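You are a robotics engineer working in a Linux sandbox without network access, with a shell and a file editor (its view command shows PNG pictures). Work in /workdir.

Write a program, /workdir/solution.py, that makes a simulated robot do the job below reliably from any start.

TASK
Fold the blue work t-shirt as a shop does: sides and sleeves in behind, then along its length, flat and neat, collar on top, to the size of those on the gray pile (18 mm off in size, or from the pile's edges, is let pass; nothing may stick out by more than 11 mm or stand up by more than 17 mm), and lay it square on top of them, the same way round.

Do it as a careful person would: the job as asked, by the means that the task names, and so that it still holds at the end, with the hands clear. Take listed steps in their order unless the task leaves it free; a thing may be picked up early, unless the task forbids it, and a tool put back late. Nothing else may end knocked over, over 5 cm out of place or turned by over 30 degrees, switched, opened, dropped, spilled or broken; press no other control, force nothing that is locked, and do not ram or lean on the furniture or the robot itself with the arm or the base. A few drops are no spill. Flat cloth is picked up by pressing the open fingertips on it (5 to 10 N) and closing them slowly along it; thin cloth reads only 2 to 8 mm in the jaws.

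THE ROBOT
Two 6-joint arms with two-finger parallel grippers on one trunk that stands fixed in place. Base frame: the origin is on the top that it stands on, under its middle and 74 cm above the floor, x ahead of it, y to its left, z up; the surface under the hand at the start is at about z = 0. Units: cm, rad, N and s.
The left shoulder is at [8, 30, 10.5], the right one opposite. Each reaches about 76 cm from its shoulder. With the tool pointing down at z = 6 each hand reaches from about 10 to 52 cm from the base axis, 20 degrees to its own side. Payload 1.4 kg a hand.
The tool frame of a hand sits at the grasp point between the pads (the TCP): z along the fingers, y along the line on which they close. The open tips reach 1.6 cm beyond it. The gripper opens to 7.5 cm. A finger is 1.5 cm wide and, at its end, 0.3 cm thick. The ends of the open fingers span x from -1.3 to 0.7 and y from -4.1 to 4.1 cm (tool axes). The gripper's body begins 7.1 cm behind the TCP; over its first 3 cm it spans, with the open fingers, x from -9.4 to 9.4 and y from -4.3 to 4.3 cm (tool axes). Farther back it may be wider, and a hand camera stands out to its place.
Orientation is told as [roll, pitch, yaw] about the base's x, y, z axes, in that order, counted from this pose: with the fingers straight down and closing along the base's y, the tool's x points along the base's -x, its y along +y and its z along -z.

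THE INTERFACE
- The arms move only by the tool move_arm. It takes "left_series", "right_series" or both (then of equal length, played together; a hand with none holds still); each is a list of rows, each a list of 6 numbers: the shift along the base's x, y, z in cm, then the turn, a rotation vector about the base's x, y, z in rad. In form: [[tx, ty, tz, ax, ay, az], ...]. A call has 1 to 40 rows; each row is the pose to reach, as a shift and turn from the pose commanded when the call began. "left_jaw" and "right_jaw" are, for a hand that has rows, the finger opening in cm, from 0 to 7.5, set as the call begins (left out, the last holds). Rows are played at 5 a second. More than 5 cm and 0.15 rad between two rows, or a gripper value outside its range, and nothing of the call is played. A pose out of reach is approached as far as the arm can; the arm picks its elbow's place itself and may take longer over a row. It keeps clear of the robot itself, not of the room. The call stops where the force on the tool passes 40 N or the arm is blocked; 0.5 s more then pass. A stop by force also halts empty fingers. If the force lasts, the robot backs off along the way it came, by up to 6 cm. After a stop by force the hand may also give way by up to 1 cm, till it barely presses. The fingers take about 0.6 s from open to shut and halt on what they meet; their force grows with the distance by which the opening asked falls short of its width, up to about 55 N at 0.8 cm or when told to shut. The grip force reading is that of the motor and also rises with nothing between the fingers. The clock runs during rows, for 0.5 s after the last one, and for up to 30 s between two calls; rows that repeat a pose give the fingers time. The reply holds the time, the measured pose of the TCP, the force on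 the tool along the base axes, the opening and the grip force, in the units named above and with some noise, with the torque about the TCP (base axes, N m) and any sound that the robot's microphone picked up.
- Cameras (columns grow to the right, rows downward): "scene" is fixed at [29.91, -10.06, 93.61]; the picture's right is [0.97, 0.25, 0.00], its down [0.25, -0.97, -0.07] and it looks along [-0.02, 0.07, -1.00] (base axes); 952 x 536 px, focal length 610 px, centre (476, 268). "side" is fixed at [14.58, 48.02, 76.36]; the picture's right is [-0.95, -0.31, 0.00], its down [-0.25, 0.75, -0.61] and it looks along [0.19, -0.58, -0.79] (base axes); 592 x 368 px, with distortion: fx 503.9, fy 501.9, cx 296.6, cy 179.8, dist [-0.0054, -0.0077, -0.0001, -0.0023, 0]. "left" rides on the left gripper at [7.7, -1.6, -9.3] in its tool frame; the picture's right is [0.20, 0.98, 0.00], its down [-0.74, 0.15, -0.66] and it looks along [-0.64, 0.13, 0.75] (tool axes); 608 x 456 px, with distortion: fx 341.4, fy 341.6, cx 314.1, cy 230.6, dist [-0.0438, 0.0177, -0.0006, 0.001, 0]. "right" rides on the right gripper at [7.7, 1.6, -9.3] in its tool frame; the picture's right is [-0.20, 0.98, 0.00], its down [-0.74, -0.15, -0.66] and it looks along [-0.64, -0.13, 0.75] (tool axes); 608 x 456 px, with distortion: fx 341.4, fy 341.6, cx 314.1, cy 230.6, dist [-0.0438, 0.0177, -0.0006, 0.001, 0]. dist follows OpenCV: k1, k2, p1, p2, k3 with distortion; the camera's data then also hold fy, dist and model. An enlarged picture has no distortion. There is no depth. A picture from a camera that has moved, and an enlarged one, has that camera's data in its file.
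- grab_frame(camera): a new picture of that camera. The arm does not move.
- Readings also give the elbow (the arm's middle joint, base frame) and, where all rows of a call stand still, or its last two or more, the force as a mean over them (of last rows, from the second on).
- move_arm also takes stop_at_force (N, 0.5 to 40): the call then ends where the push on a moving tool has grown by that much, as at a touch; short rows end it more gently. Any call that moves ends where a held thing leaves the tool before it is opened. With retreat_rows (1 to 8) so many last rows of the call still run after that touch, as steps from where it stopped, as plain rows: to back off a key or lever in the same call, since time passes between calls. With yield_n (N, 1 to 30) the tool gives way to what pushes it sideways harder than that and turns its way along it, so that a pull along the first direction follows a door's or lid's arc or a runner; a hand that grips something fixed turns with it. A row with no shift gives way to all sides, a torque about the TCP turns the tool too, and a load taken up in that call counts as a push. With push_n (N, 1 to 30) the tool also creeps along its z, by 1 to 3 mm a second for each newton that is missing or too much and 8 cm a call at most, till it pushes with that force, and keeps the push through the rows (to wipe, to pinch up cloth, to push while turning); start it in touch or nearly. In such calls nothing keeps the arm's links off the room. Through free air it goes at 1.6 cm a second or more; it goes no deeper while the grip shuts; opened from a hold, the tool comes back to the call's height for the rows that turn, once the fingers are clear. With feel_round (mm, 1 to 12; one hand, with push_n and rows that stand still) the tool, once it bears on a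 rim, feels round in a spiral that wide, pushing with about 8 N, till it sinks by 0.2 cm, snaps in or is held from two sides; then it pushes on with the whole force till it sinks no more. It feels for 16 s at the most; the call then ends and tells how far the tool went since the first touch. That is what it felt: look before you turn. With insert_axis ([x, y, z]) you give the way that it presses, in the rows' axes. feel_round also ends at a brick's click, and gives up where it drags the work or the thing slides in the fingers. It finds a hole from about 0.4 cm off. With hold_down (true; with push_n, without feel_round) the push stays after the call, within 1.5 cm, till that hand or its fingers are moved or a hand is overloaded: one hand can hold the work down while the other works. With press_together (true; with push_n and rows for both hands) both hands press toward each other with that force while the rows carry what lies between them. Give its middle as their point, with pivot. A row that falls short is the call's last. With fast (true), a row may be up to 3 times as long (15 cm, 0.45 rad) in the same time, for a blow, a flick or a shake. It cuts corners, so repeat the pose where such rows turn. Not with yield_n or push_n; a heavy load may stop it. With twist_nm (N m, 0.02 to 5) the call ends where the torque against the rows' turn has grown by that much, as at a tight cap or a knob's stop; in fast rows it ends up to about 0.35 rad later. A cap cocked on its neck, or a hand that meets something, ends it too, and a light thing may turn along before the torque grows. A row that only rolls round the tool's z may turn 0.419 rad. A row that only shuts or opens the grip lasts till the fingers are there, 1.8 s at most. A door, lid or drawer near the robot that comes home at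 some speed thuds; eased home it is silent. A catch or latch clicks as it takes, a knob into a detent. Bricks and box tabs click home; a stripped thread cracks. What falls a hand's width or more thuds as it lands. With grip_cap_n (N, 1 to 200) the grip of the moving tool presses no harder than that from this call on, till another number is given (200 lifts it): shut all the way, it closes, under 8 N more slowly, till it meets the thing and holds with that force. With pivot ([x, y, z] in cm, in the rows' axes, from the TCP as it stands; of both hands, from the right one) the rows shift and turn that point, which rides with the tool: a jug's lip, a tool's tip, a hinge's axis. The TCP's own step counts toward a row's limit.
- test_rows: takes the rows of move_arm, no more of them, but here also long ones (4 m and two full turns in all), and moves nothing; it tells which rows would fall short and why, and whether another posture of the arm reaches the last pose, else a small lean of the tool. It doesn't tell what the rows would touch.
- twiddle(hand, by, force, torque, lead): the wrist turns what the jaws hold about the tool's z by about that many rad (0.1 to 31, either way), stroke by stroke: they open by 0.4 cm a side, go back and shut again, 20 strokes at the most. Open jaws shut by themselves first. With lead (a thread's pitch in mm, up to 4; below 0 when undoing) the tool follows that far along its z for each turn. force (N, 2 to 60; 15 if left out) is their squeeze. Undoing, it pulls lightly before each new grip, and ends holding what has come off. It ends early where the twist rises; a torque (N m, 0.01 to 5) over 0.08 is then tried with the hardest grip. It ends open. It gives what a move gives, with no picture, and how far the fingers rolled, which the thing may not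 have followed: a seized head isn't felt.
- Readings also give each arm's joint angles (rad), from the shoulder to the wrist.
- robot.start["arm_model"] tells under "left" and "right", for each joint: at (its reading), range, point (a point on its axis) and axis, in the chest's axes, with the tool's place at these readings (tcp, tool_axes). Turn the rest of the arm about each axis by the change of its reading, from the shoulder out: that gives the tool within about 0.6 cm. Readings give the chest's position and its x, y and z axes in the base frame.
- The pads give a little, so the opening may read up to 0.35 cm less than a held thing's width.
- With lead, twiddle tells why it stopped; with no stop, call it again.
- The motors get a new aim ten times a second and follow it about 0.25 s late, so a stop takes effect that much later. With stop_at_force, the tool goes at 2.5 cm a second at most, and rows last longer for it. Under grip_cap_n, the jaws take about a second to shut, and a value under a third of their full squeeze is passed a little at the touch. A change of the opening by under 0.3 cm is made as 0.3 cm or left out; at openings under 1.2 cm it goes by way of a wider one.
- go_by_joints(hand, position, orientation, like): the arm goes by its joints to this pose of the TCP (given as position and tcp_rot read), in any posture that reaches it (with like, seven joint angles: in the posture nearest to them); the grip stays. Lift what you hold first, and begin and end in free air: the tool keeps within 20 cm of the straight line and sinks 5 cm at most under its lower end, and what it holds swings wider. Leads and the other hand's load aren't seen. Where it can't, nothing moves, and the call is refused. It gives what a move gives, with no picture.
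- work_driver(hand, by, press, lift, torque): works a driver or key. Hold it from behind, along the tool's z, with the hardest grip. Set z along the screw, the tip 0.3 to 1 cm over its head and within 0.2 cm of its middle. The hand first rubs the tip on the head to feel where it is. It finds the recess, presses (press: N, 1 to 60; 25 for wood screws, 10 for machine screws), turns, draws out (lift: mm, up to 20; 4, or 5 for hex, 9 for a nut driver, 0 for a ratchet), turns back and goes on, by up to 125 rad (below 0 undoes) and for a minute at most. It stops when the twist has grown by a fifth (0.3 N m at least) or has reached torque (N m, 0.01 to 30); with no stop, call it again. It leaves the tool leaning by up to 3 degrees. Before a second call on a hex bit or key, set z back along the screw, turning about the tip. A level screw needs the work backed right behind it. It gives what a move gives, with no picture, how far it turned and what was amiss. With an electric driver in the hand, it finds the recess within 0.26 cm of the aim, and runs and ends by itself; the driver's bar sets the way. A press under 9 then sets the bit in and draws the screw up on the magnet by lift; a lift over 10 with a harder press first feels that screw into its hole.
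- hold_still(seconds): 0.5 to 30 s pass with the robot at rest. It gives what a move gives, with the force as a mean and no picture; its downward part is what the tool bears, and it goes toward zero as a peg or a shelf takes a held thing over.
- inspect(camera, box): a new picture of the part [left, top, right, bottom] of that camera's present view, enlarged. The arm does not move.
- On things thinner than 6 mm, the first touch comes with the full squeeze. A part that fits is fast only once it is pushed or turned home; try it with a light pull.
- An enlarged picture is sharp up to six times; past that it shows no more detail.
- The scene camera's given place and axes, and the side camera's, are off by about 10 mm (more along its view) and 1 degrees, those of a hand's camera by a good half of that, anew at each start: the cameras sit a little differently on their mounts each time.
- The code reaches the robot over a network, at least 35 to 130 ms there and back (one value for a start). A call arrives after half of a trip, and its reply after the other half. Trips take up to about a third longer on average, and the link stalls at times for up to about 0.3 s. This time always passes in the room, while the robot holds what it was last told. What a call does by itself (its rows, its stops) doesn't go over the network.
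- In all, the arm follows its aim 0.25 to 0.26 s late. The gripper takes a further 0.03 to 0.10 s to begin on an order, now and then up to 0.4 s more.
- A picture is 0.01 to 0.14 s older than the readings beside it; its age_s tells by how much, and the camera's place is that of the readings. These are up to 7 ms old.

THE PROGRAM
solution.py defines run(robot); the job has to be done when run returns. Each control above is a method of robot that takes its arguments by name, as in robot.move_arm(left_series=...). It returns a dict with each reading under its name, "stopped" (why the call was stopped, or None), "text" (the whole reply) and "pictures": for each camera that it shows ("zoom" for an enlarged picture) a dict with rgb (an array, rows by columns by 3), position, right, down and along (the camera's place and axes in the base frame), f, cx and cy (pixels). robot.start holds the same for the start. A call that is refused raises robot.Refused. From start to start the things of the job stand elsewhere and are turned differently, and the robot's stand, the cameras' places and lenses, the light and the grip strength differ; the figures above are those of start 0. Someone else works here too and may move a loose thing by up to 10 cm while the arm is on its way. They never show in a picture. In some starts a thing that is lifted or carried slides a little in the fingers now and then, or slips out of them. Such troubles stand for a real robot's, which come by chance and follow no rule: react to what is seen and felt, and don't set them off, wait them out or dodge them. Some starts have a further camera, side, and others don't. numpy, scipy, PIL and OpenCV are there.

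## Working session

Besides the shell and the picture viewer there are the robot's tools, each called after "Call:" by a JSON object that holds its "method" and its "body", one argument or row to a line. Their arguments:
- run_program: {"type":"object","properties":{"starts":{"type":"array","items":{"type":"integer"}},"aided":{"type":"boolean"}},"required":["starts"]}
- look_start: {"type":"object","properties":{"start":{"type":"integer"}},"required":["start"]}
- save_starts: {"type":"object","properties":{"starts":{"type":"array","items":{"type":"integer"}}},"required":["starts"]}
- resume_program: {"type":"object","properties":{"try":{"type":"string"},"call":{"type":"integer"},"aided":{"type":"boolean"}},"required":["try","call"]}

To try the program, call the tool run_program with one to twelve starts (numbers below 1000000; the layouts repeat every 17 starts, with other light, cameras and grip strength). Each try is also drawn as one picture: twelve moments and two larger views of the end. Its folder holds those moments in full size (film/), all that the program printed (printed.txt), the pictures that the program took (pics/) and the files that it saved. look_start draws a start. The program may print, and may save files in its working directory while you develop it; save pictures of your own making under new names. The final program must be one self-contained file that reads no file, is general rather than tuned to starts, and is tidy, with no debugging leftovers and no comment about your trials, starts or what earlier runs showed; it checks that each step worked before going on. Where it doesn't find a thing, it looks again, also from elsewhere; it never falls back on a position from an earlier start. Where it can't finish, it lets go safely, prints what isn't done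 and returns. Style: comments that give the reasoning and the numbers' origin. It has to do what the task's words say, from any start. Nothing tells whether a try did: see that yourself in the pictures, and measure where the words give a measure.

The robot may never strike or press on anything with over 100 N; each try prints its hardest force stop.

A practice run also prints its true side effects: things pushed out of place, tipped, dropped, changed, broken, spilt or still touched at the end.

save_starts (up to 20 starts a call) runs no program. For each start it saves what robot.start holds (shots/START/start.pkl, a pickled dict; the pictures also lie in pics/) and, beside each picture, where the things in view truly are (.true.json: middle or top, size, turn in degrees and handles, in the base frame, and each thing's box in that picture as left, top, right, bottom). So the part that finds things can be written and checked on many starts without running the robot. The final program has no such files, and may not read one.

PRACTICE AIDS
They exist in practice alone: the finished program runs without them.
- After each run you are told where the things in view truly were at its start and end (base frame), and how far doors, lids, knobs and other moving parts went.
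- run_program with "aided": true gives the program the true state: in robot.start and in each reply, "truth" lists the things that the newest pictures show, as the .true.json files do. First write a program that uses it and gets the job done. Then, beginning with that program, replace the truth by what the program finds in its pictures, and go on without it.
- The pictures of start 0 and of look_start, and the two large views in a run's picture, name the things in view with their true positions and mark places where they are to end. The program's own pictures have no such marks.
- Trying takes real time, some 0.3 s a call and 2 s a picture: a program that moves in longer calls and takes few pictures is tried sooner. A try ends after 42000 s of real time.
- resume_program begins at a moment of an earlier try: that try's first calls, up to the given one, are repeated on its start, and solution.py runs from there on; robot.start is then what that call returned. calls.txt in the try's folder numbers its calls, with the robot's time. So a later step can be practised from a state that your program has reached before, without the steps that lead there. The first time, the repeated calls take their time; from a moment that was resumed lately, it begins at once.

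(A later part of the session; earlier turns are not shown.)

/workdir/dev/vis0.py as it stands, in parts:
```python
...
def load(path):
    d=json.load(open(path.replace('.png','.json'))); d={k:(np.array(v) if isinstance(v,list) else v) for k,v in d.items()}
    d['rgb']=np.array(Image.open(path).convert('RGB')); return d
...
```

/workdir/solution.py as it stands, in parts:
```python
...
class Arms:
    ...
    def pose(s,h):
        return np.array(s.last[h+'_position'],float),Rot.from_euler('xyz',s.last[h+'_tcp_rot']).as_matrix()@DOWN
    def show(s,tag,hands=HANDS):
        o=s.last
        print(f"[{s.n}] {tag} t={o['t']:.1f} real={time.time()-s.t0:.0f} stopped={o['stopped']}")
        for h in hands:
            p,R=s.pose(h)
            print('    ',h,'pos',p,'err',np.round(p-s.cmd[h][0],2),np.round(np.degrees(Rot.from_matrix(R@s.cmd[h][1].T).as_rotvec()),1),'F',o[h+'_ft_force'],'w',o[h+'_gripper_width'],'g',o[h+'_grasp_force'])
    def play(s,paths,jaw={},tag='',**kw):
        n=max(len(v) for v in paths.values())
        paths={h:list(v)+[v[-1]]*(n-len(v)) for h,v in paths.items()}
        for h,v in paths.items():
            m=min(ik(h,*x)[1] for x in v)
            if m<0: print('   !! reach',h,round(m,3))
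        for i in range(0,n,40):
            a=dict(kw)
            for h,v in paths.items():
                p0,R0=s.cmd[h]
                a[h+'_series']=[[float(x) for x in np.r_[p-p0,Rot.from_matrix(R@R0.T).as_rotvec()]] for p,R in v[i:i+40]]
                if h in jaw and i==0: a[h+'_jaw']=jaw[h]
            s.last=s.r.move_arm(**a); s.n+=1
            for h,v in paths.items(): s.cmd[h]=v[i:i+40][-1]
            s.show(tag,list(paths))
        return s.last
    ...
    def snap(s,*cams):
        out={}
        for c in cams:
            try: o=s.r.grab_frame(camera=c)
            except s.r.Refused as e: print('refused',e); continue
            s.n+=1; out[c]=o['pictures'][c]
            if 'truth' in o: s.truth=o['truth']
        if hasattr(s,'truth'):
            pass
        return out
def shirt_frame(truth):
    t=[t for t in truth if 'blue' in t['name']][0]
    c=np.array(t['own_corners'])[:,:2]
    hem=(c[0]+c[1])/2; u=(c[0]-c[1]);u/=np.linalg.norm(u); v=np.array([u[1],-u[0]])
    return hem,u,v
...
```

View /workdir/pics/a.png

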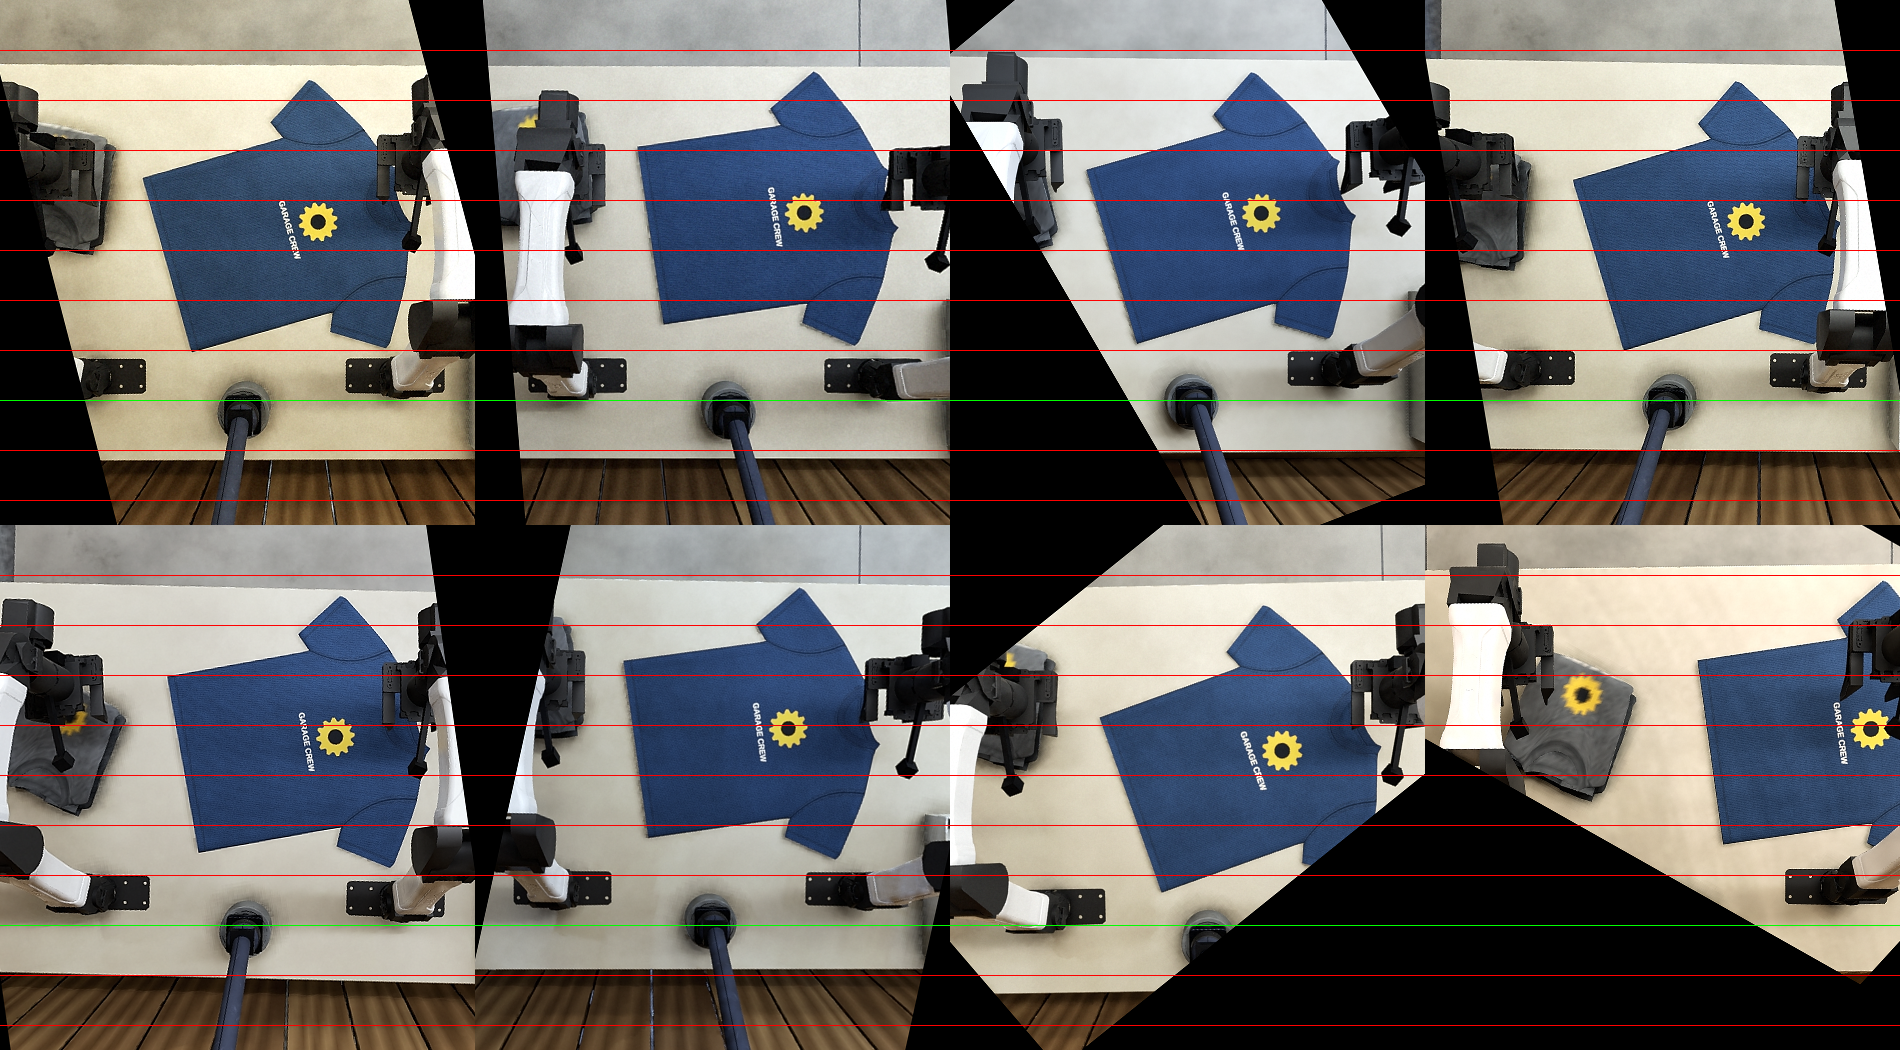

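```bash
cd /workdir; cat > dev/base1.py <<'E'
import time, json, pickle
import numpy as np, cv2
from scipy.spatial.transform import Rotation as Rot
DOWN=np.diag([-1.,1,-1])
HANDS=('left','right')
BASE={'left':np.array([6.,30.]),'right':np.array([6.,-30.])}
TIP=1.7
rad=np.radians
np.set_printoptions(suppress=True,precision=2,linewidth=200)
def log(*a):
    with open('log.txt','a') as f: print(*a,file=f)
def P(xy,z): return np.array([xy[0],xy[1],z],float)
def unit(a): return np.array([np.cos(a),np.sin(a)])
def heading(d): return np.arctan2(d[1],d[0])
def wrap(a): return (a+np.pi)%(2*np.pi)-np.pi
def tool(s):
    """state x,y,z (finger tips), yaw, a (lean along closing), b (lean along ridge) -> tcp, R"""
    s=np.asarray(s,float); f=s.reshape(-1,6)
    R=Rot.from_euler('ZXY',f[:,3:]*[1,1,-1]).as_matrix()@DOWN
    return (f[:,:3]-TIP*R[:,:,2]).reshape(s.shape[:-1]+(3,)),R.reshape(s.shape[:-1]+(3,3))
def margin(h,s):
    p,R=tool(s)
    W=p-R@np.array([4.4,0,16.5])
    dx,dy=W[...,0]-BASE[h][0],W[...,1]-BASE[h][1]; r=np.hypot(dx,dy); c,n=dx/r,dy/r
    def loc(v): return c*v[...,0]+n*v[...,1],c*v[...,1]-n*v[...,0],v[...,2]
    zx,zy,zz=loc(R[...,2]); side=np.arcsin(np.clip(zy,-1,1)); pit=np.arctan2(zx,-zz)
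    roll=np.arctan2(loc(R[...,0])[1],loc(R[...,1])[1])
    u=r-2-7.4*np.sin(pit); v=W[...,2]-10.5+7.4*np.cos(pit)
    D=np.hypot(u,v); a,b=26.4,25.22; Dc=np.minimum(D,a+b-1e-6)
    q1=np.arctan2(u,v)-np.arccos(np.clip((a*a+Dc*Dc-b*b)/(2*a*Dc),-1,1))
    q2=np.pi-np.arccos(np.clip((a*a+b*b-Dc*Dc)/(2*a*b),-1,1))+0.2403
    q3=np.pi-pit-q1-q2
    ex=6+c*(2+a*np.sin(q1)+np.minimum(0,-6*np.cos(q1+q2)))
    return np.min([(a+b-D)/10,q1+1.53,3.05-q2,1.535-abs(q3),1.53-abs(side),2.055-abs(roll),(ex+5.5)/20,(r-8)/20],axis=0)
GA,GB=rad(np.arange(-60,61,5.)),rad(np.arange(-40,41,5.))
def plan(h,path,first=None,last=None,wa=1.,wb=1.,twist=30.,a0=0.):
    """path rows x,y,z,yaw -> rows with leans"""
    path=np.asarray(path,float); n=len(path)
    S=np.zeros((n,len(GA),len(GB),6)); S[...,:4]=path[:,None,None,:]; S[...,4]=GA[:,None]; S[...,5]=GB
    short=np.maximum(0.05-margin(h,S),0)
    cost=wa*(S[...,4]-np.reshape(a0,(-1,1,1)))**2+wb*S[...,5]**2+300*short+3*(short>0)
    for i,e in ((0,first),(-1,last)):
        if e is not None:
            for k in (0,1):
                if e[k] is not None: cost[i]+=(3000 if i==0 else 30)*(S[i,...,4+k]-e[k])**2
    moves=[(i,j) for i in(-1,0,1) for j in(-1,0,1)]
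    acc=cost[0]; back=[]
    for t in range(1,n):
        pad=np.pad(acc,1,constant_values=1e9)
        o=np.array([pad[1+i:1+i+len(GA),1+j:1+j+len(GB)]+0.01*abs(i)+0.01*twist*abs(j) for i,j in moves])
        back.append(o.argmin(0)); acc=o.min(0)+cost[t]
    i,j=np.unravel_index(acc.argmin(),acc.shape); L=[(GA[i],GB[j])]
    for bk in back[::-1]:
        di,dj=moves[bk[i,j]]; i+=di; j+=dj; L.append((GA[i],GB[j]))
    L=np.array(L[::-1])
    if n>2: L[1:-1]=(L[:-2]+2*L[1:-1]+L[2:])/4
    return np.c_[path,L]
def line(way,step=2.5,turn=0.085,ease=True):
    """way: (k, hands, 4) waypoints -> rows, evenly paced, eased at both ends"""
    way=np.asarray(way,float)
    d=np.diff(way,axis=0); seg=np.maximum(np.linalg.norm(d[...,:3],axis=-1)/step,np.linalg.norm(d[...,3:],axis=-1)/turn).max(1)+1e-6
    s=np.r_[0,np.cumsum(seg)]
    n=int(np.ceil(s[-1]))+(2 if ease else 0); w=np.ones(n)
    if ease and n>=4: w[[0,-1]]=1/3; w[[1,-2]]=2/3
    t=np.r_[0,np.cumsum(w)]/w.sum()*s[-1]
    f=way.reshape(len(way),-1)
    return np.stack([np.interp(t,s,c) for c in f.T],1).reshape((n+1,)+way.shape[1:])
class Arms:
    def __init__(s,robot):
        s.r=robot; s.last=robot.start
        s.cmd={h:s.state(h) for h in HANDS}
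        s.t0=time.time(); s.n=0; s.truth=robot.start.get('truth')
    def state(s,h):
        M=Rot.from_euler('xyz',s.last[h+'_tcp_rot'])
        return np.r_[np.array(s.last[h+'_position'])+TIP*M.apply([0,0,-1]),M.as_euler('ZXY')*[1,1,-1]]
    def show(s,tag,hands=HANDS):
        o=s.last
        log(f"[{s.n}] {tag} t={o['t']:.1f} real={time.time()-s.t0:.0f} stopped={o['stopped']}")
        for h in hands:
            x=s.state(h); e=x-s.cmd[h]
            log('    ',h,x[:3],np.degrees(x[3:]).round(),'err',e[:3],np.degrees(wrap(e[3:])).round(1),'F',o[h+'_ft_force'],'w',o[h+'_gripper_width'],'g',o[h+'_grasp_force'])
        extra=[l for l in o['text'].split('\n') if not l.startswith(('left','right','t:','chest'))]
        if extra: log('     TEXT',extra)
    def play(s,paths,jaw={},tag='',**kw):
        n=max(len(v) for v in paths.values())
        paths={h:np.array(list(v)+[v[-1]]*(n-len(v))) for h,v in paths.items()}
        for h,v in paths.items():
            m=margin(h,v)
            if m.min()<0: log('   !! reach',tag,h,m.min().round(3),m.argmin(),len(m))
        for i in range(0,n,40):
            a=dict(kw)
            for h,v in paths.items():
                p0,R0=tool(s.cmd[h]); p,R=tool(v[i:i+40])
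                a[h+'_series']=np.c_[p-p0,Rot.from_matrix(R@R0.T).as_rotvec()].round(5).tolist()
                if h in jaw and i==0: a[h+'_jaw']=jaw[h]
            s.last=s.r.move_arm(**a); s.n+=1
            for h,v in paths.items(): s.cmd[h]=v[i:i+40][-1].copy()
            s.show(tag,list(paths))
            for h in paths:
                x=s.state(h)
                if s.last['stopped'] or np.linalg.norm((x-s.cmd[h])[:2])>2: log('   !! resync',h); x[3]=s.cmd[h][3]+wrap(x[3]-s.cmd[h][3]); s.cmd[h]=x
        return s.last
    def go(s,way,step=4.4,turn=0.135,**kw):
        hs=list(way); k=max(len(v) for v in way.values())
        W=np.array([[s.cmd[h] for h in hs]]+[[way[h][min(i,len(way[h])-1)] for h in hs] for i in range(k)])
        rows=line(W,step,turn,ease=False)[1:]
        return s.play({h:rows[:,i] for i,h in enumerate(hs)},**kw)
    def travel(s,goal,z=8,**kw):
        """up, over, down with leans planned"""
        hs=list(goal); W=[]
        for h in hs:
            a,b=s.cmd[h].copy(),np.array(goal[h],float); a2,b2=a.copy(),b.copy(); a2[2]=max(a[2],z); b2[2]=max(b[2],z); W.append([a,a2,b2,b])
        rows=line(np.swapaxes(W,0,1),4.2,0.08,ease=False); out={}
        for i,h in enumerate(hs):
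            r=plan(h,rows[:,i,:4],first=rows[0,i,4:],last=rows[-1,i,4:],wa=.05,wb=.05,twist=1)
            out[h]=np.vstack([s.cmd[h],r[1:-1],rows[-1,i]])
        rows=np.stack([out[h] for h in hs],1)
        s.follow(hs,rows,**kw)
    def follow(s,hs,rows,**kw):
        rows=np.array(rows); rows[0]=[s.cmd[h] for h in hs]; out=[]
        for a,b in zip(rows[:-1],rows[1:]): out+=list(line([a,b],4.7,.14,False)[1:])
        out=np.array(out)
        return s.play({h:out[:,i] for i,h in enumerate(hs)},**kw)
    def stay(s,hands,n,**kw):
        return s.play({h:[s.cmd[h]]*n for h in hands},**kw)
    def snap(s,tag,*cams):
        out={}
        for c in cams:
            try: o=s.r.grab_frame(camera=c)
            except s.r.Refused as e: continue
            s.n+=1; out[c]=o['pictures'][c]
            if o.get('truth') and any('blue' in t['name'] for t in o['truth']): s.truth=o['truth']
            if out[c] is not None: cv2.imwrite(f'{tag}_{c}.jpg',out[c]['rgb'][...,::-1],[1,95]); json.dump({k:np.asarray(v).tolist() for k,v in out[c].items() if k!='rgb'},open(f'{tag}_{c}.json','w'))
        if s.truth: log('  TRUTH',tag,s.n,json.dumps([{k:v for k,v in t.items() if k not in('box','name')} for t in s.truth if 'blue' in t['name']][0]))
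        return out
def blue(truth): return [t for t in truth if 'blue' in t['name']][0]
def shirt_frame(truth):
    c=np.array(blue(truth)['own_corners'])[:,:2]
    hem=(c[0]+c[1])/2; u=(c[0]-c[1]);u/=np.linalg.norm(u); v=np.array([u[1],-u[0]])
    return hem,u,v
def pile_frame(truth):
    t=max([t for t in truth if 'gray' in t['name']],key=lambda t:t['centre'][2])
    a=rad(t['yaw']-90); return np.array(t['centre'][:2]),np.array([np.cos(a),np.sin(a)]),a
E
cat > dev/e3.py <<'E'
PARK={'left':[22,52,11,rad(0),0,0],'right':[26,-52,11,rad(0),0,0]}
def carry(A,tag,hs,legs,opening,floor=0.35,wa=1,wb=1,twist=30,press=1.4,cams=('scene','side'),step=2.2):
    """legs: list of waypoint arrays (k,hands,4), consecutive; pinch at the first, release at the last"""
    rows=[line(l,step) for l in legs]; allr=np.concatenate([rows[0]]+[r[1:] for r in rows[1:]])
    S=np.stack([plan(h,allr[:,i],first=(0,None),last=(0,None),wa=wa,wb=wb,twist=twist) for i,h in enumerate(hs)],1)
    up=S[0].copy(); up[:,2]=floor+3.5
    A.travel(dict(zip(hs,up)),z=7,jaw={h:opening for h in hs},tag=tag+' above')
    dn=S[0].copy(); dn[:,2]=floor-press
    A.go({h:[d] for h,d in zip(hs,dn)},step=1.7,tag=tag+' press')
    A.snap(tag+'0',*hs)
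    A.stay(hs,1,jaw={h:0 for h in hs},tag=tag+' close')
    if max(A.last[h+'_gripper_width'] for h in hs)>2.0: A.stay(hs,3,tag=tag+' close2')
    A.snap(tag+'1',*hs)
    k=0
    for j,r in enumerate(rows):
        A.follow(hs,S[k:k+len(r)],tag=f'{tag} leg{j}'); k+=len(r)-1
        if j<len(rows)-1: A.snap(f'{tag}{j+2}',*cams,*HANDS)
    A.stay(hs,1,jaw={h:4.5 for h in hs},tag=tag+' open')
def park(A,tag,hs=HANDS,**pose):
    g={}
    for h in hs:
        x=np.array(pose.get(h,PARK[h]),float)
        if h not in pose: x[3]=np.clip(A.cmd[h][3],*((-0.8,2) if h=='left' else (-2,0.8)))
        g[h]=x
    A.travel(g,z=10,tag=tag+' park'); A.snap(tag+'9','scene','side')
def side_fold(A,tag,hem,u,v,sg,V):
    yaw=heading(u); g=[hem+sg*u*V['half']+v*2.0,hem+sg*u*V['half']+v*44.8]
    yw=[yaw-np.pi/2,yaw+np.pi/2]
    def wp(l,r):
        d=np.array(r)-l; lose=42.8-np.sqrt(42.8**2-d@d)
        return [np.r_[g[0]-sg*u*l[0]+v*lose,l[1],yw[0]],np.r_[g[1]-sg*u*r[0],r[1],yw[1]]]
    R=np.array([(0,.4),(1.5,6),(5,12),(10,16.5),(14,17.8),(9,12),(3,5),(-1.5,1.2)])
    L=R.copy() if V['high'] else np.array([(0,.4),(1,3.5),(3,7),(6,9.5),(8,10),(5,6.5),(1.5,3),(-1.5,1.2)])
    W=np.array([wp(l,r) for l,r in zip(L,R)])
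    for i,h in enumerate(HANDS):
        if margin(h,plan(h,line(W)[:,i],first=(0,None))).min()<0:
            W2=W.copy(); W2[:,i,3]+=np.pi*(1 if h=='left' else -1)
            if margin(h,plan(h,line(W2)[:,i],first=(0,None))).min()>0: W=W2
    carry(A,tag,HANDS,[W[:5],W[4:]],V['open'])
def run(robot):
    A=Arms(robot); key=round(float(robot.start['pictures']['scene']['position'][0]),1)
    V=dict(half=10.75,high=False,open=4.0,mode='two',arc=False,open2=4.5,inset=1.0,open3=7.0,turn=True); V.update(VAR.get(key,{})); log(V)
    hem,u,v=shirt_frame(A.truth); pc,pd,pa=pile_frame(A.truth)
    side_fold(A,'a',hem,u,v,1,V)
    A.snap('a9','scene')
    c=np.array(blue(A.truth)['own_corners'])[:,:2]
    a=heading(c[2]-c[1])+np.arctan2(27.5-18.23,38.65); v=unit(a); u=np.array([-v[1],v[0]]); hem=c[1]+18.23*u
    side_fold(A,'b',hem,u,v,-1,V)
    park(A,'b',left=[25,35,10,rad(-30),0,0],right=[35,-42,10,rad(60),0,0])
    t=blue(A.truth); c=np.array(t['own_corners'])[:,:2]; hem=(c[0]+c[1])/2; a=heading(np.array(t['neck'][:2])-hem); v=unit(a); u=np.array([-v[1],v[0]])
    mid=hem+24.2*v; yaw=heading(u)
    rise=[(0,.5),(1,6),(4,13),(9,20),(15,24.5)] if V['arc'] else [(0,.5),(0,12),(0,24.5)]
    far=pc+pd*12.2
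    def lay(end,d,yw,z0): return [np.r_[end-d*k,z0+z,yw] for k,z in [(27,21),(19,15),(8,6),(2,2.5)]]
    if V['mode']=='two':
        def both(w): return [np.r_[w[:2]-8.3*unit(w[3]),w[2:]],np.r_[w[:2]+8.3*unit(w[3]),w[2:]]]
        up=[np.r_[mid+v*k,z,yaw] for k,z in rise]
        if V['turn']: hd=rad(32); end=np.array([48.,0.])
        else: hd=a+np.pi; end=mid-v*12
        dn=[np.r_[end-unit(hd)*k,z,hd-np.pi/2] for k,z in [(26,25),(19,16),(8,6),(2,2.)]]
        carry(A,'c',HANDS,[[both(w) for w in up[:-1]],[both(w) for w in up[-2:]+dn[:1]],[both(w) for w in dn]],V['open2'],floor=.5)
        park(A,'c',left=[25,35,10,rad(20),0,0],right=[35,-35,10,rad(0),0,0])
        t=blue(A.truth); C=np.array(t['corners'])[:,:2]; C=C[np.argsort(C@unit(hd))[2:]]; e=C.mean(0); hd=heading(e-np.array(t['neck'][:2]))
        g=e-unit(hd)*V['inset']; off=np.pi/2 if V['turn'] else -np.pi/2
        up=[np.r_[g-unit(hd)*k,z,hd+off] for k,z in [(0,1),(1,6),(4,13),(9,20),(14,24)]]
        if margin('left',plan('left',line(np.array(up)[:,None])[:,0],first=(0,None))).min()<0:
            off=-np.pi/2; up=[np.r_[w[:3],hd+off] for w in up]
        dn=lay(far,pd,pa+off,4.1)
        A.travel({'right':[42,-12,12,rad(85),0,rad(25)]},tag='watch')
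        carry(A,'d',('left',),[np.array(up)[:,None],np.array([up[-1],dn[0]])[:,None],np.array(dn[:3])[:,None],np.array(dn[2:])[:,None]],V['open3'],floor=.6,wa=.3,wb=1,twist=200,press=1.6)
    else:
        up=[np.r_[mid+v*k,z,yaw] for k,z in rise]
        dn=lay(far,pd,pa-np.pi/2,4.1)
        A.travel({'right':[50,-38,12,rad(100),0,rad(25)]},tag='watch')
        carry(A,'d',('left',),[np.array(up[:-1])[:,None],np.array(up[-2:])[:,None],np.array([up[-1],dn[0]])[:,None],np.array(dn)[:,None]],V['open2'],floor=.4,wa=.3,wb=.3,twist=200)
    park(A,'d',('left',))
    A.travel({'left':np.r_[pc-pd*14,12,pa,0,0]},z=12,jaw={'left':7.5},tag='view'); A.snap('e0','left','right')
E
cat > dev/mk.py <<'E'
import sys,pickle,json,os
def mk(files,var):
    V={}
    for s,d in var.items():
        k=round(float(json.load(open(f'/workdir/shots/{s}/pics/000_scene.json'))['position'][0]),1); assert k not in V; V[k]=d
    open('/workdir/solution.py','w').write(''.join(open('/workdir/dev/'+f).read() for f in files)+f'VAR={V!r}\n')
    print(list(var))
E
cat > dev/fake.py <<'E'
# dry run of solution.py against a perfect arm with a made-up cloth state: catches crashes, long rows and reach trouble
import sys,pickle,json,os,copy,numpy as np,importlib.util
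from scipy.spatial.transform import Rotation as Rot
class Fake:
    class Refused(Exception): pass
    def __init__(s,n):
        s.start=pickle.load(open(f'/workdir/shots/{n}/start.pkl','rb')); s.start['truth']=json.load(open(f'/workdir/shots/{n}/pics/000_scene.true.json'))['things']; s.o=copy.deepcopy(s.start); s.rel=0
    def move_arm(s,**a):
        o=s.o; n=0
        for h in ('left','right'):
            if h+'_series' in a:
                r=np.vstack([np.zeros(6),a[h+'_series']]); n=len(r)-1; assert n<=40
                k=3 if a.get('fast') else 1
                assert np.linalg.norm(np.diff(r[:,:3],axis=0),axis=1).max()<5*k
                Q=Rot.from_rotvec(r[:,3:]); assert (Q[1:]*Q[:-1].inv()).magnitude().max()<.15*k
                o[h+'_position']=list(np.array(o[h+'_position'])+r[-1,:3]); o[h+'_tcp_rot']=list((Q[-1]*Rot.from_euler('xyz',o[h+'_tcp_rot'])).as_euler('xyz'))
                if h+'_jaw' in a: o[h+'_gripper_width']=max(a[h+'_jaw'],.35)
        if a.get('left_jaw')==4.5 and n==1:
            s.rel+=1
            if s.rel==3 and 'right_jaw' in a:
                l,r=np.array(o['left_position']),np.array(o['right_position']); d=np.cross(r-l,[0,0,1]); d*=24/np.linalg.norm(d)
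                o['truth'][0]['corners']=np.array([l,r,l+d,r+d]).tolist(); o['truth'][0]['neck']=((l+r)/2+d).tolist()
        o['t']+=n*.2+.6; return dict(o)
    def grab_frame(s,camera): s.o['t']+=.13; return dict(s.o,pictures={camera:None})
for n in sys.argv[1:]:
    os.makedirs(f'/tmp/f{n}',exist_ok=True); os.chdir(f'/tmp/f{n}'); open('log.txt','w')
    sp=importlib.util.spec_from_file_location('sol','/workdir/solution.py'); m=importlib.util.module_from_spec(sp); sp.loader.exec_module(m)
    import time; t=time.process_time(); f=Fake(n); m.run(f); print(n,'t',round(f.o['t']),'cpu',round(time.process_time()-t,1),[l.strip() for l in open('log.txt') if '!!' in l])
E
python3 -c "
import sys; sys.path.insert(0,'dev'); from mk import mk
mk(['base1.py','e3.py'],{0:{},1:dict(arc=True),2:dict(high=True,inset=3.5,open3=5),4:dict(open2=6.5,turn=False),5:dict(mode='one'),7:dict(mode='one',open2=7,high=True),8:dict(arc=True,open2=6.5,open=3.0),11:dict(open=3.0,inset=0,open3=7.5),12:dict(arc=True,turn=False,open2=5.5,inset=2,open3=7.5),13:dict(open=5.0,open2=5.5),16:dict(mode='one',arc=True,open2=6),19:dict(high=True,arc=True,open2=5.5,turn=False)})"
python3 dev/fake.py 0 1 2 4 5 7 8 11 12 13 16 19; grep -v TRUTH /tmp/f0/log.txt | cut -c1-62 | paste - - - | cut -c1-190 | head -20
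```

```text
[0, 1, 2, 4, 5, 7, 8, 11, 12, 13, 16, 19]
0 t 90 cpu 0.8 []
1 t 91 cpu 0.8 []
2 t 90 cpu 0.7 []
4 t 85 cpu 0.7 []
5 t 63 cpu 0.5 ['!! reach watch right -0.524 12 13']
7 t 63 cpu 0.4 ['!! reach watch right -0.524 12 13']
8 t 90 cpu 0.5 []
11 t 90 cpu 0.5 []
12 t 84 cpu 0.5 ['!! reach c park right -0.016 1 13']
13 t 89 cpu 0.7 []
16 t 64 cpu 0.4 ['!! reach watch right -0.524 12 13']
19 t 84 cpu 0.6 []
{'half': 10.75, 'high': False, 'open': 4.0, 'mode': 'two', 'ar	[1] a above t=5.4 real=0 stopped=None	     left [39.24 16.82  3.85] [-74.   0.  -0.] err [0. 0. 0.] 
     right [ 50.96 -24.34   3.85] [106.   0.   0.] err [-0.  0	[2] a press t=6.6 real=0 stopped=None	     left [39.24 16.82 -1.05] [-74.   0.  -0.] err [0. 0. 0.] 
     right [ 50.96 -24.34  -1.05] [106.   0.   0.] err [-0.  0	[5] a close t=7.7 real=0 stopped=None	     left [39.24 16.82 -1.05] [-74.   0.  -0.] err [0. 0. 0.] 
     right [ 50.96 -24.34  -1.05] [106.   0.   0.] err [-0.  0	[8] a leg0 t=11.1 real=0 stopped=None	     left [31.86 13.53 10.  ] [-74.   0.  -0.] err [0. 0. 0.] 
     right [ 37.5  -28.18  17.8 ] [106.  -9.   0.] err [-0.  0	[13] a leg1 t=14.8 real=0 stopped=None	     left [40.68 17.23  1.2 ] [-74.   0.  -0.] err [0. 0. 0.] 
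     right [ 52.41 -23.93   1.2 ] [106.   0.   0.] err [0. 0. 	[14] a open t=15.6 real=0 stopped=None	     left [40.68 17.23  1.2 ] [-74.   0.  -0.] err [0. 0. 0.] 
     right [ 52.41 -23.93   1.2 ] [106.   0.   0.] err [0. 0. 	[16] b above t=18.0 real=0 stopped=None	     left [18.54 10.93  3.85] [-74.   0.  -0.] err [0. 0. 0.] 
     right [ 30.3  -30.22   3.85] [106.   0.   0.] err [-0.  0	[17] b press t=19.2 real=0 stopped=None	     left [18.54 10.93 -1.05] [-74.   0.  -0.] err [0. 0. 0.] 
     right [ 30.3  -30.22  -1.05] [106.   0.   0.] err [-0.  0	[20] b close t=20.2 real=0 stopped=None	     left [18.54 10.93 -1.05] [-74.   0.  -0.] err [0. 0. 0.] 
     right [ 30.3  -30.22  -1.05] [106.   0.   0.] err [-0.  0	[23] b leg0 t=23.7 real=0 stopped=None	     left [26.55 12.03 10.  ] [-74.   0.  -0.] err [0. 0. 0.] 
     right [ 43.76 -26.38  17.8 ] [106. -10.   0.] err [-0.  0	[28] b leg1 t=27.4 real=0 stopped=None	     left [17.1  10.52  1.2 ] [-74.   0.  -0.] err [0. 0. 0.] 
     right [ 28.85 -30.64   1.2 ] [106.   0.   0.] err [-0.  0	[29] b open t=28.2 real=0 stopped=None	     left [17.1  10.52  1.2 ] [-74.   0.  -0.] err [0. 0. 0.] 
     right [ 28.85 -30.64   1.2 ] [106.   0.   0.] err [-0.  0	[30] b park t=31.4 real=0 stopped=None	     left [25. 35. 10.] [-30.   0.  -0.] err [-0.  0.  0.] [-0
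     right [ 35. -42.  10.] [60.  0.  0.] err [0. 0. 0.] [0. 0	[33] c above t=34.7 real=1 stopped=None	     left [27.   -9.75  4.  ] [16. -0. 10.] err [ 0.  0. -0.] 
     right [42.96 -5.2   4.  ] [16.  0. 10.] err [ 0.  0. -0.]	[34] c press t=35.9 real=1 stopped=None	     left [27.   -9.75 -0.9 ] [16. -0. 10.] err [ 0.  0. -0.] 
     right [42.96 -5.2  -0.9 ] [16.  0. 10.] err [ 0.  0. -0.]	[37] c close t=36.9 real=1 stopped=None	     left [27.   -9.75 -0.9 ] [16. -0. 10.] err [ 0.  0. -0.] 
     right [42.96 -5.2  -0.9 ] [16.  0. 10.] err [ 0.  0. -0.]	[40] c leg0 t=39.4 real=1 stopped=None	     left [27.   -9.75 12.  ] [16. -6. 10.] err [-0. -0. -0.] 
     right [42.96 -5.2  12.  ] [16.  5. 11.] err [0. 0. 0.] [0	[45] c leg1 t=45.1 real=1 stopped=None	     left [21.55 -6.74 25.  ] [-58. -14.  25.] err [-0.  0. -0
     right [ 30.35 -20.82  25.  ] [-58.  24.  10.] err [0. 0. 	[50] c leg2 t=49.8 real=1 stopped=None	     left [41.91  5.98  2.  ] [-58.  -0.  10.] err [-0.  0. -0
     right [50.7 -8.1  2. ] [-58.   5.   5.] err [0. 0. 0.] [0	[51] c open t=50.6 real=1 stopped=None	     left [41.91  5.98  2.  ] [-58.  -0.  10.] err [-0.  0. -0
```

```bash
cd /workdir; sed -i 's/\[50,-38,12,rad(100),0,rad(25)\]/[40,-42,12,rad(75),0,rad(15)]/; s/for h in hs)>2.0: A.stay(hs,3/for h in hs)>1.2: A.stay(hs,2/' dev/e3.py; tail -1 solution.py > /tmp/var; cat dev/base1.py dev/e3.py /tmp/var > solution.py; python3 dev/fake.py 5
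```

```text
5 t 61 cpu 0.5 []
```

Call:
{"method": "run_program", "body": {
  "starts": [0,1,2,4,5,7,8,11,12,13,16,19],
  "aided": true
}}

```text
start 0: the program crashed; ended at 78 s after 76 calls; force stops 0; side effects: none; picture: runs/004_start0/film.png
truly, at the start (base frame, cm): blue work t-shirt middle [35.4, -9.2, 0.2], its own corners (two of the hem, then the upper outer ends) [[45.9, 20.8, 0.2], [10.8, 10.8, 0.3], [12.5, -28.9, 0.3], [65.3, -13.8, 0.3]], the middle of its top edge [41.6, -30.7, 0.2], 100% lying open; folded gray t-shirt middle [43.9, 37.5, 3.1], turned 80.0 degrees; folded gray t-shirt middle [43.0, 37.9, 1.0], turned 78.0 degrees; white wash tub middle [7.0, -56.0, 3.5], turned 90.0 degrees
truly, at the end (base frame, cm): blue work t-shirt middle [36.3, -9.1, 0.7], its own corners (two of the hem, then the upper outer ends) [[36.7, 17.4, 0.2], [24.5, 13.4, 0.2], [41.9, -22.6, 0.5], [38.1, -19.9, 0.1]], the middle of its top edge [41.9, -30.0, 0.2], 56% lying open
Traceback (most recent call last):
  File "solution.py", line 213, in run
    carry(A,'d',('left',),[np.array(up)[:,None],np.array([up[-1],dn[0]])[:,None],np.array(dn[:3])[:,None],np.array(dn[2:])[:,None]],V['open3'],floor=.6,wa=.3,wb=1,twist=200,press=1.6)
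    ~~~~~^^^^^^^^^^^^^^^^^^^^^^^^^^^^^^^^^^^^^^^^^^^^^^^^^^^^^^^^^^^^^^^^^^^^^^^^^^^^^^^^^^^^^^^^^^^^^^^^^^^^^^^^^^^^^^^^^^^^^^^^^^^^^^^^^^^^^^^^^^^^^^^^^^^^^^^^^^^^^^^^^^^^^^^^^^^^^^
  File "solution.py", line 159, in carry
    A.follow(hs,S[k:k+len(r)],tag=f'{tag} leg{j}'); k+=len(r)-1
    ~~~~~~~~^^^^^^^^^^^^^^^^^^^^^^^^^^^^^^^^^^^^^^
  File "solution.py", line 123, in follow
    return s.play({h:out[:,i] for i,h in enumerate(hs)},**kw)
           ~~~~~~^^^^^^^^^^^^^^^^^^^^^^^^^^^^^^^^^^^^^^^^^^^^
  File "solution.py", line 96, in play
    s.last=s.r.move_arm(**a); s.n+=1
           ~~~~~~~~~~~~^^^^^
Refused: row 1 steps farther than a row can; nothing moved

start 1: the program ran to its end; ended at 90 s after 83 calls; force stops 0; side effects: none; picture: runs/004_start1/film.png
truly, at the start (base frame, cm): blue work t-shirt middle [33.9, -8.8, 0.2], its own corners (two of the hem, then the upper outer ends) [[42.9, 21.7, 0.2], [8.3, 10.0, 0.3], [11.9, -29.5, 0.3], [63.9, -12.0, 0.3]], the middle of its top edge [41.0, -30.0, 0.2], 100% lying open; folded gray t-shirt middle [43.7, 41.5, 3.1], turned 109.0 degrees; folded gray t-shirt middle [42.8, 40.2, 1.0], turned 106.0 degrees; white wash tub middle [7.0, -56.0, 3.5], turned 90.0 degrees
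truly, at the end (base frame, cm): blue work t-shirt middle [34.3, -8.9, 0.7], its own corners (two of the hem, then the upper outer ends) [[32.3, 17.9, 0.2], [17.9, 11.8, 0.2], [41.4, -21.2, 0.5], [38.3, -20.9, 0.1]], the middle of its top edge [41.8, -29.1, 0.2], 58% lying open; folded gray t-shirt middle [43.7, 41.5, 3.1], turned 109.0 degrees; folded gray t-shirt middle [42.8, 40.2, 1.0], turned 106.0 degrees

start 2: the program ran to its end; ended at 65 s after 83 calls; force stops 0; side effects: none; picture: runs/004_start2/film.png
truly, at the start (base frame, cm): blue work t-shirt middle [38.2, -10.4, 0.2], its own corners (two of the hem, then the upper outer ends) [[52.4, 18.0, 0.2], [16.4, 12.6, 0.3], [13.0, -27.0, 0.3], [67.2, -18.9, 0.3]], the middle of its top edge [41.5, -32.5, 0.2], 100% lying open; folded gray t-shirt middle [48.3, 37.5, 3.1], turned 97.0 degrees; folded gray t-shirt middle [47.1, 36.5, 1.0], turned 94.0 degrees; white wash tub middle [7.0, -56.0, 3.5], turned 90.0 degrees
truly, at the end (base frame, cm): blue work t-shirt middle [39.5, -10.1, 0.7], its own corners (two of the hem, then the upper outer ends) [[46.9, 16.5, 0.2], [30.8, 13.9, 0.2], [44.3, -23.6, 0.5], [38.9, -20.7, 0.1]], the middle of its top edge [43.1, -31.7, 0.2], 57% lying open

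start 4: the program ran to its end; ended at 86 s after 83 calls; force stops 0; side effects: none; picture: runs/004_start4/film.png
truly, at the start (base frame, cm): blue work t-shirt middle [36.7, -12.1, 0.2], its own corners (two of the hem, then the upper outer ends) [[48.0, 17.6, 0.2], [12.6, 8.6, 0.3], [13.3, -31.1, 0.3], [66.4, -17.6, 0.3]], the middle of its top edge [42.3, -33.8, 0.2], 100% lying open; folded gray t-shirt middle [45.8, 37.7, 3.1], turned 83.0 degrees; folded gray t-shirt middle [44.9, 38.1, 1.0], turned 80.0 degrees; white wash tub middle [7.0, -56.0, 3.5], turned 90.0 degrees
truly, at the end (base frame, cm): blue work t-shirt middle [38.4, 27.8, 3.3], its own corners (two of the hem, then the upper outer ends) [[47.8, 39.1, 4.3], [47.6, 47.4, 4.3], [28.0, 18.4, 0.1], [52.5, 18.9, 0.1]], the middle of its top edge [25.9, 11.5, 0.4], 45% lying open; folded gray t-shirt middle [45.8, 37.7, 3.1], turned 83.0 degrees; folded gray t-shirt middle [44.9, 38.1, 1.0], turned 80.0 degrees

start 5: the program ran to its end; ended at 77 s after 61 calls; force stops 0; side effects: none; picture: runs/004_start5/film.png
truly, at the start (base frame, cm): blue work t-shirt middle [35.9, -9.4, 0.2], its own corners (two of the hem, then the upper outer ends) [[46.1, 20.7, 0.2], [11.1, 10.5, 0.3], [13.0, -29.2, 0.2], [65.7, -13.9, 0.3]], the middle of its top edge [42.1, -30.9, 0.2], 100% lying open; folded gray t-shirt middle [41.1, 38.7, 3.1], turned 102.0 degrees; folded gray t-shirt middle [40.0, 37.4, 1.0], turned 99.0 degrees; white wash tub middle [7.0, -56.0, 3.5], turned 90.0 degrees
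truly, at the end (base frame, cm): blue work t-shirt middle [36.8, 38.0, 6.2], its own corners (two of the hem, then the upper outer ends) [[30.9, 24.8, 3.5], [25.1, 44.0, 2.5], [28.0, 33.0, 5.5], [28.6, 33.1, 2.9]], the middle of its top edge [28.6, 35.7, 6.5], 22% lying open; folded gray t-shirt middle [41.1, 38.7, 3.1], turned 102.0 degrees; folded gray t-shirt middle [40.0, 37.4, 1.0], turned 99.0 degrees; white wash tub middle [7.0, -56.0, 3.5], turned 90.0 degrees

start 7: the program ran to its end; ended at 74 s after 61 calls; force stops 0; side effects: none; picture: runs/004_start7/film.png
truly, at the start (base frame, cm): blue work t-shirt middle [38.9, -11.7, 0.2], its own corners (two of the hem, then the upper outer ends) [[53.2, 16.7, 0.2], [17.1, 11.3, 0.3], [13.6, -28.2, 0.3], [67.9, -20.2, 0.3]], the middle of its top edge [42.2, -33.9, 0.2], 100% lying open; folded gray t-shirt middle [44.1, 41.0, 3.1], turned 109.0 degrees; folded gray t-shirt middle [43.2, 39.7, 1.0], turned 106.0 degrees; white wash tub middle [7.0, -56.0, 3.5], turned 90.0 degrees
truly, at the end (base frame, cm): blue work t-shirt middle [41.5, 39.2, 5.9], its own corners (two of the hem, then the upper outer ends) [[37.1, 25.1, 3.8], [39.3, 28.4, 4.2], [30.7, 36.3, 2.4], [34.2, 30.0, 2.5]], the middle of its top edge [33.1, 36.8, 5.1], 23% lying open; folded gray t-shirt middle [44.1, 41.0, 3.1], turned 109.0 degrees; folded gray t-shirt middle [43.2, 39.7, 1.0], turned 106.0 degrees; white wash tub middle [7.0, -56.0, 3.5], turned 90.0 degrees

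start 8: the program ran to its end; ended at 95 s after 83 calls; force stops 0; side effects: none; picture: runs/004_start8/film.png
truly, at the start (base frame, cm): blue work t-shirt middle [36.9, -7.3, 0.2], its own corners (two of the hem, then the upper outer ends) [[50.5, 21.4, 0.2], [14.5, 15.2, 0.3], [11.9, -24.4, 0.3], [66.0, -15.2, 0.3]], the middle of its top edge [40.6, -29.4, 0.2], 100% lying open; folded gray t-shirt middle [44.6, 41.4, 3.1], turned 118.0 degrees; folded gray t-shirt middle [44.0, 40.6, 1.0], turned 116.0 degrees; white wash tub middle [7.0, -56.0, 3.5], turned 90.0 degrees
truly, at the end (base frame, cm): blue work t-shirt middle [37.5, -7.1, 0.7], its own corners (two of the hem, then the upper outer ends) [[38.1, 18.9, 0.2], [27.2, 16.8, 0.1], [40.1, -21.7, 0.1], [37.6, -19.4, 0.1]], the middle of its top edge [41.5, -28.4, 0.2], 57% lying open; folded gray t-shirt middle [44.6, 41.4, 3.1], turned 118.0 degrees; folded gray t-shirt middle [44.0, 40.6, 1.0], turned 116.0 degrees

start 11: the program ran to its end; ended at 82 s after 83 calls; force stops 0; side effects: none; picture: runs/004_start11/film.png
truly, at the start (base frame, cm): blue work t-shirt middle [34.0, -11.0, 0.2], its own corners (two of the hem, then the upper outer ends) [[42.9, 19.5, 0.2], [8.4, 7.8, 0.3], [12.1, -31.8, 0.3], [64.0, -14.2, 0.3]], the middle of its top edge [41.2, -32.2, 0.2], 100% lying open; folded gray t-shirt middle [45.2, 38.1, 3.1], turned 90.0 degrees; folded gray t-shirt middle [44.3, 37.7, 1.0], turned 87.0 degrees; white wash tub middle [7.0, -56.0, 3.5], turned 90.0 degrees
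truly, at the end (base frame, cm): blue work t-shirt middle [35.1, -10.8, 0.8], its own corners (two of the hem, then the upper outer ends) [[34.5, 16.2, 0.2], [22.5, 11.3, 0.2], [40.1, -25.4, 0.1], [37.0, -21.8, 0.1]], the middle of its top edge [41.4, -31.6, 0.2], 54% lying open; folded gray t-shirt middle [45.2, 38.1, 3.1], turned 90.0 degrees; folded gray t-shirt middle [44.3, 37.7, 1.0], turned 87.0 degrees

start 12: the program ran to its end; ended at 83 s after 83 calls; force stops 0; side effects: none; picture: runs/004_start12/film.png
truly, at the start (base frame, cm): blue work t-shirt middle [39.0, -6.6, 0.2], its own corners (two of the hem, then the upper outer ends) [[53.0, 21.9, 0.2], [17.0, 16.2, 0.3], [13.9, -23.4, 0.3], [68.1, -14.9, 0.3]], the middle of its top edge [42.5, -28.7, 0.2], 100% lying open; folded gray t-shirt middle [41.9, 39.7, 3.1], turned 105.0 degrees; folded gray t-shirt middle [40.8, 38.4, 1.0], turned 102.0 degrees; white wash tub middle [7.0, -56.0, 3.5], turned 90.0 degrees
truly, at the end (base frame, cm): blue work t-shirt middle [36.8, 29.5, 3.3], its own corners (two of the hem, then the upper outer ends) [[40.3, 39.5, 4.3], [41.7, 42.8, 4.3], [29.5, 17.9, 0.1], [52.9, 19.9, 0.1]], the middle of its top edge [25.7, 12.0, 0.2], 47% lying open; folded gray t-shirt middle [41.9, 39.7, 3.1], turned 105.0 degrees; folded gray t-shirt middle [40.8, 38.4, 1.0], turned 102.0 degrees

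start 13: the program ran to its end; ended at 96 s after 83 calls; force stops 0; side effects: none; picture: runs/004_start13/film.png
truly, at the start (base frame, cm): blue work t-shirt middle [38.6, -6.2, 0.2], its own corners (two of the hem, then the upper outer ends) [[53.8, 21.6, 0.2], [17.6, 17.6, 0.3], [12.7, -21.9, 0.3], [67.3, -15.7, 0.3]], the middle of its top edge [41.1, -28.5, 0.2], 100% lying open; folded gray t-shirt middle [45.8, 36.9, 3.1], turned 83.0 degrees; folded gray t-shirt middle [44.9, 37.2, 1.0], turned 80.0 degrees; white wash tub middle [7.0, -56.0, 3.5], turned 90.0 degrees
truly, at the end (base frame, cm): blue work t-shirt middle [37.1, 29.0, 3.6], its own corners (two of the hem, then the upper outer ends) [[45.4, 33.3, 4.3], [47.9, 42.0, 4.3], [34.0, 22.2, 1.6], [33.8, 24.3, 0.1]], the middle of its top edge [26.9, 14.1, 0.2], 36% lying open; folded gray t-shirt middle [45.8, 36.9, 3.1], turned 83.0 degrees; folded gray t-shirt middle [44.9, 37.2, 1.0], turned 80.0 degrees

start 16: the program ran to its end; ended at 74 s after 61 calls; force stops 0; side effects: none; picture: runs/004_start16/film.png
truly, at the start (base frame, cm): blue work t-shirt middle [37.5, -7.6, 0.2], its own corners (two of the hem, then the upper outer ends) [[52.5, 20.3, 0.2], [16.3, 16.0, 0.3], [11.8, -23.4, 0.3], [66.3, -16.9, 0.3]], the middle of its top edge [40.2, -29.8, 0.2], 100% lying open; folded gray t-shirt middle [42.9, 43.2, 3.1], turned 116.0 degrees; folded gray t-shirt middle [42.2, 42.4, 1.0], turned 113.0 degrees; white wash tub middle [7.0, -56.0, 3.5], turned 90.0 degrees
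truly, at the end (base frame, cm): blue work t-shirt middle [39.0, 41.5, 5.7], its own corners (two of the hem, then the upper outer ends) [[35.1, 29.5, 0.2], [34.1, 33.3, 1.2], [31.9, 37.5, 3.6], [36.5, 26.1, 3.7]], the middle of its top edge [31.9, 39.6, 5.8], 23% lying open; folded gray t-shirt middle [43.2, 42.9, 1.0], turned 112.0 degrees; folded gray t-shirt middle [45.0, 44.2, 3.1], turned 113.0 degrees; white wash tub middle [7.0, -56.0, 3.5], turned 90.0 degrees

start 19: the program ran to its end; ended at 97 s after 83 calls; force stops 0; side effects: none; picture: runs/004_start19/film.png
truly, at the start (base frame, cm): blue work t-shirt middle [38.2, -10.4, 0.2], its own corners (two of the hem, then the upper outer ends) [[52.4, 18.0, 0.2], [16.4, 12.6, 0.3], [13.0, -27.0, 0.3], [67.2, -18.9, 0.3]], the middle of its top edge [41.5, -32.5, 0.2], 100% lying open; folded gray t-shirt middle [48.3, 37.5, 3.1], turned 97.0 degrees; folded gray t-shirt middle [47.1, 36.5, 1.0], turned 94.0 degrees; white wash tub middle [7.0, -56.0, 3.5], turned 90.0 degrees
truly, at the end (base frame, cm): blue work t-shirt middle [39.9, 26.7, 3.3], its own corners (two of the hem, then the upper outer ends) [[49.8, 47.0, 4.8], [46.6, 47.8, 4.6], [38.1, 14.4, 0.9], [38.8, 18.4, 0.1]], the middle of its top edge [34.9, 7.7, 0.2], 33% lying open; folded gray t-shirt middle [50.2, 38.0, 3.1], turned 95.0 degrees; folded gray t-shirt middle [48.8, 37.2, 1.0], turned 92.0 degrees
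```

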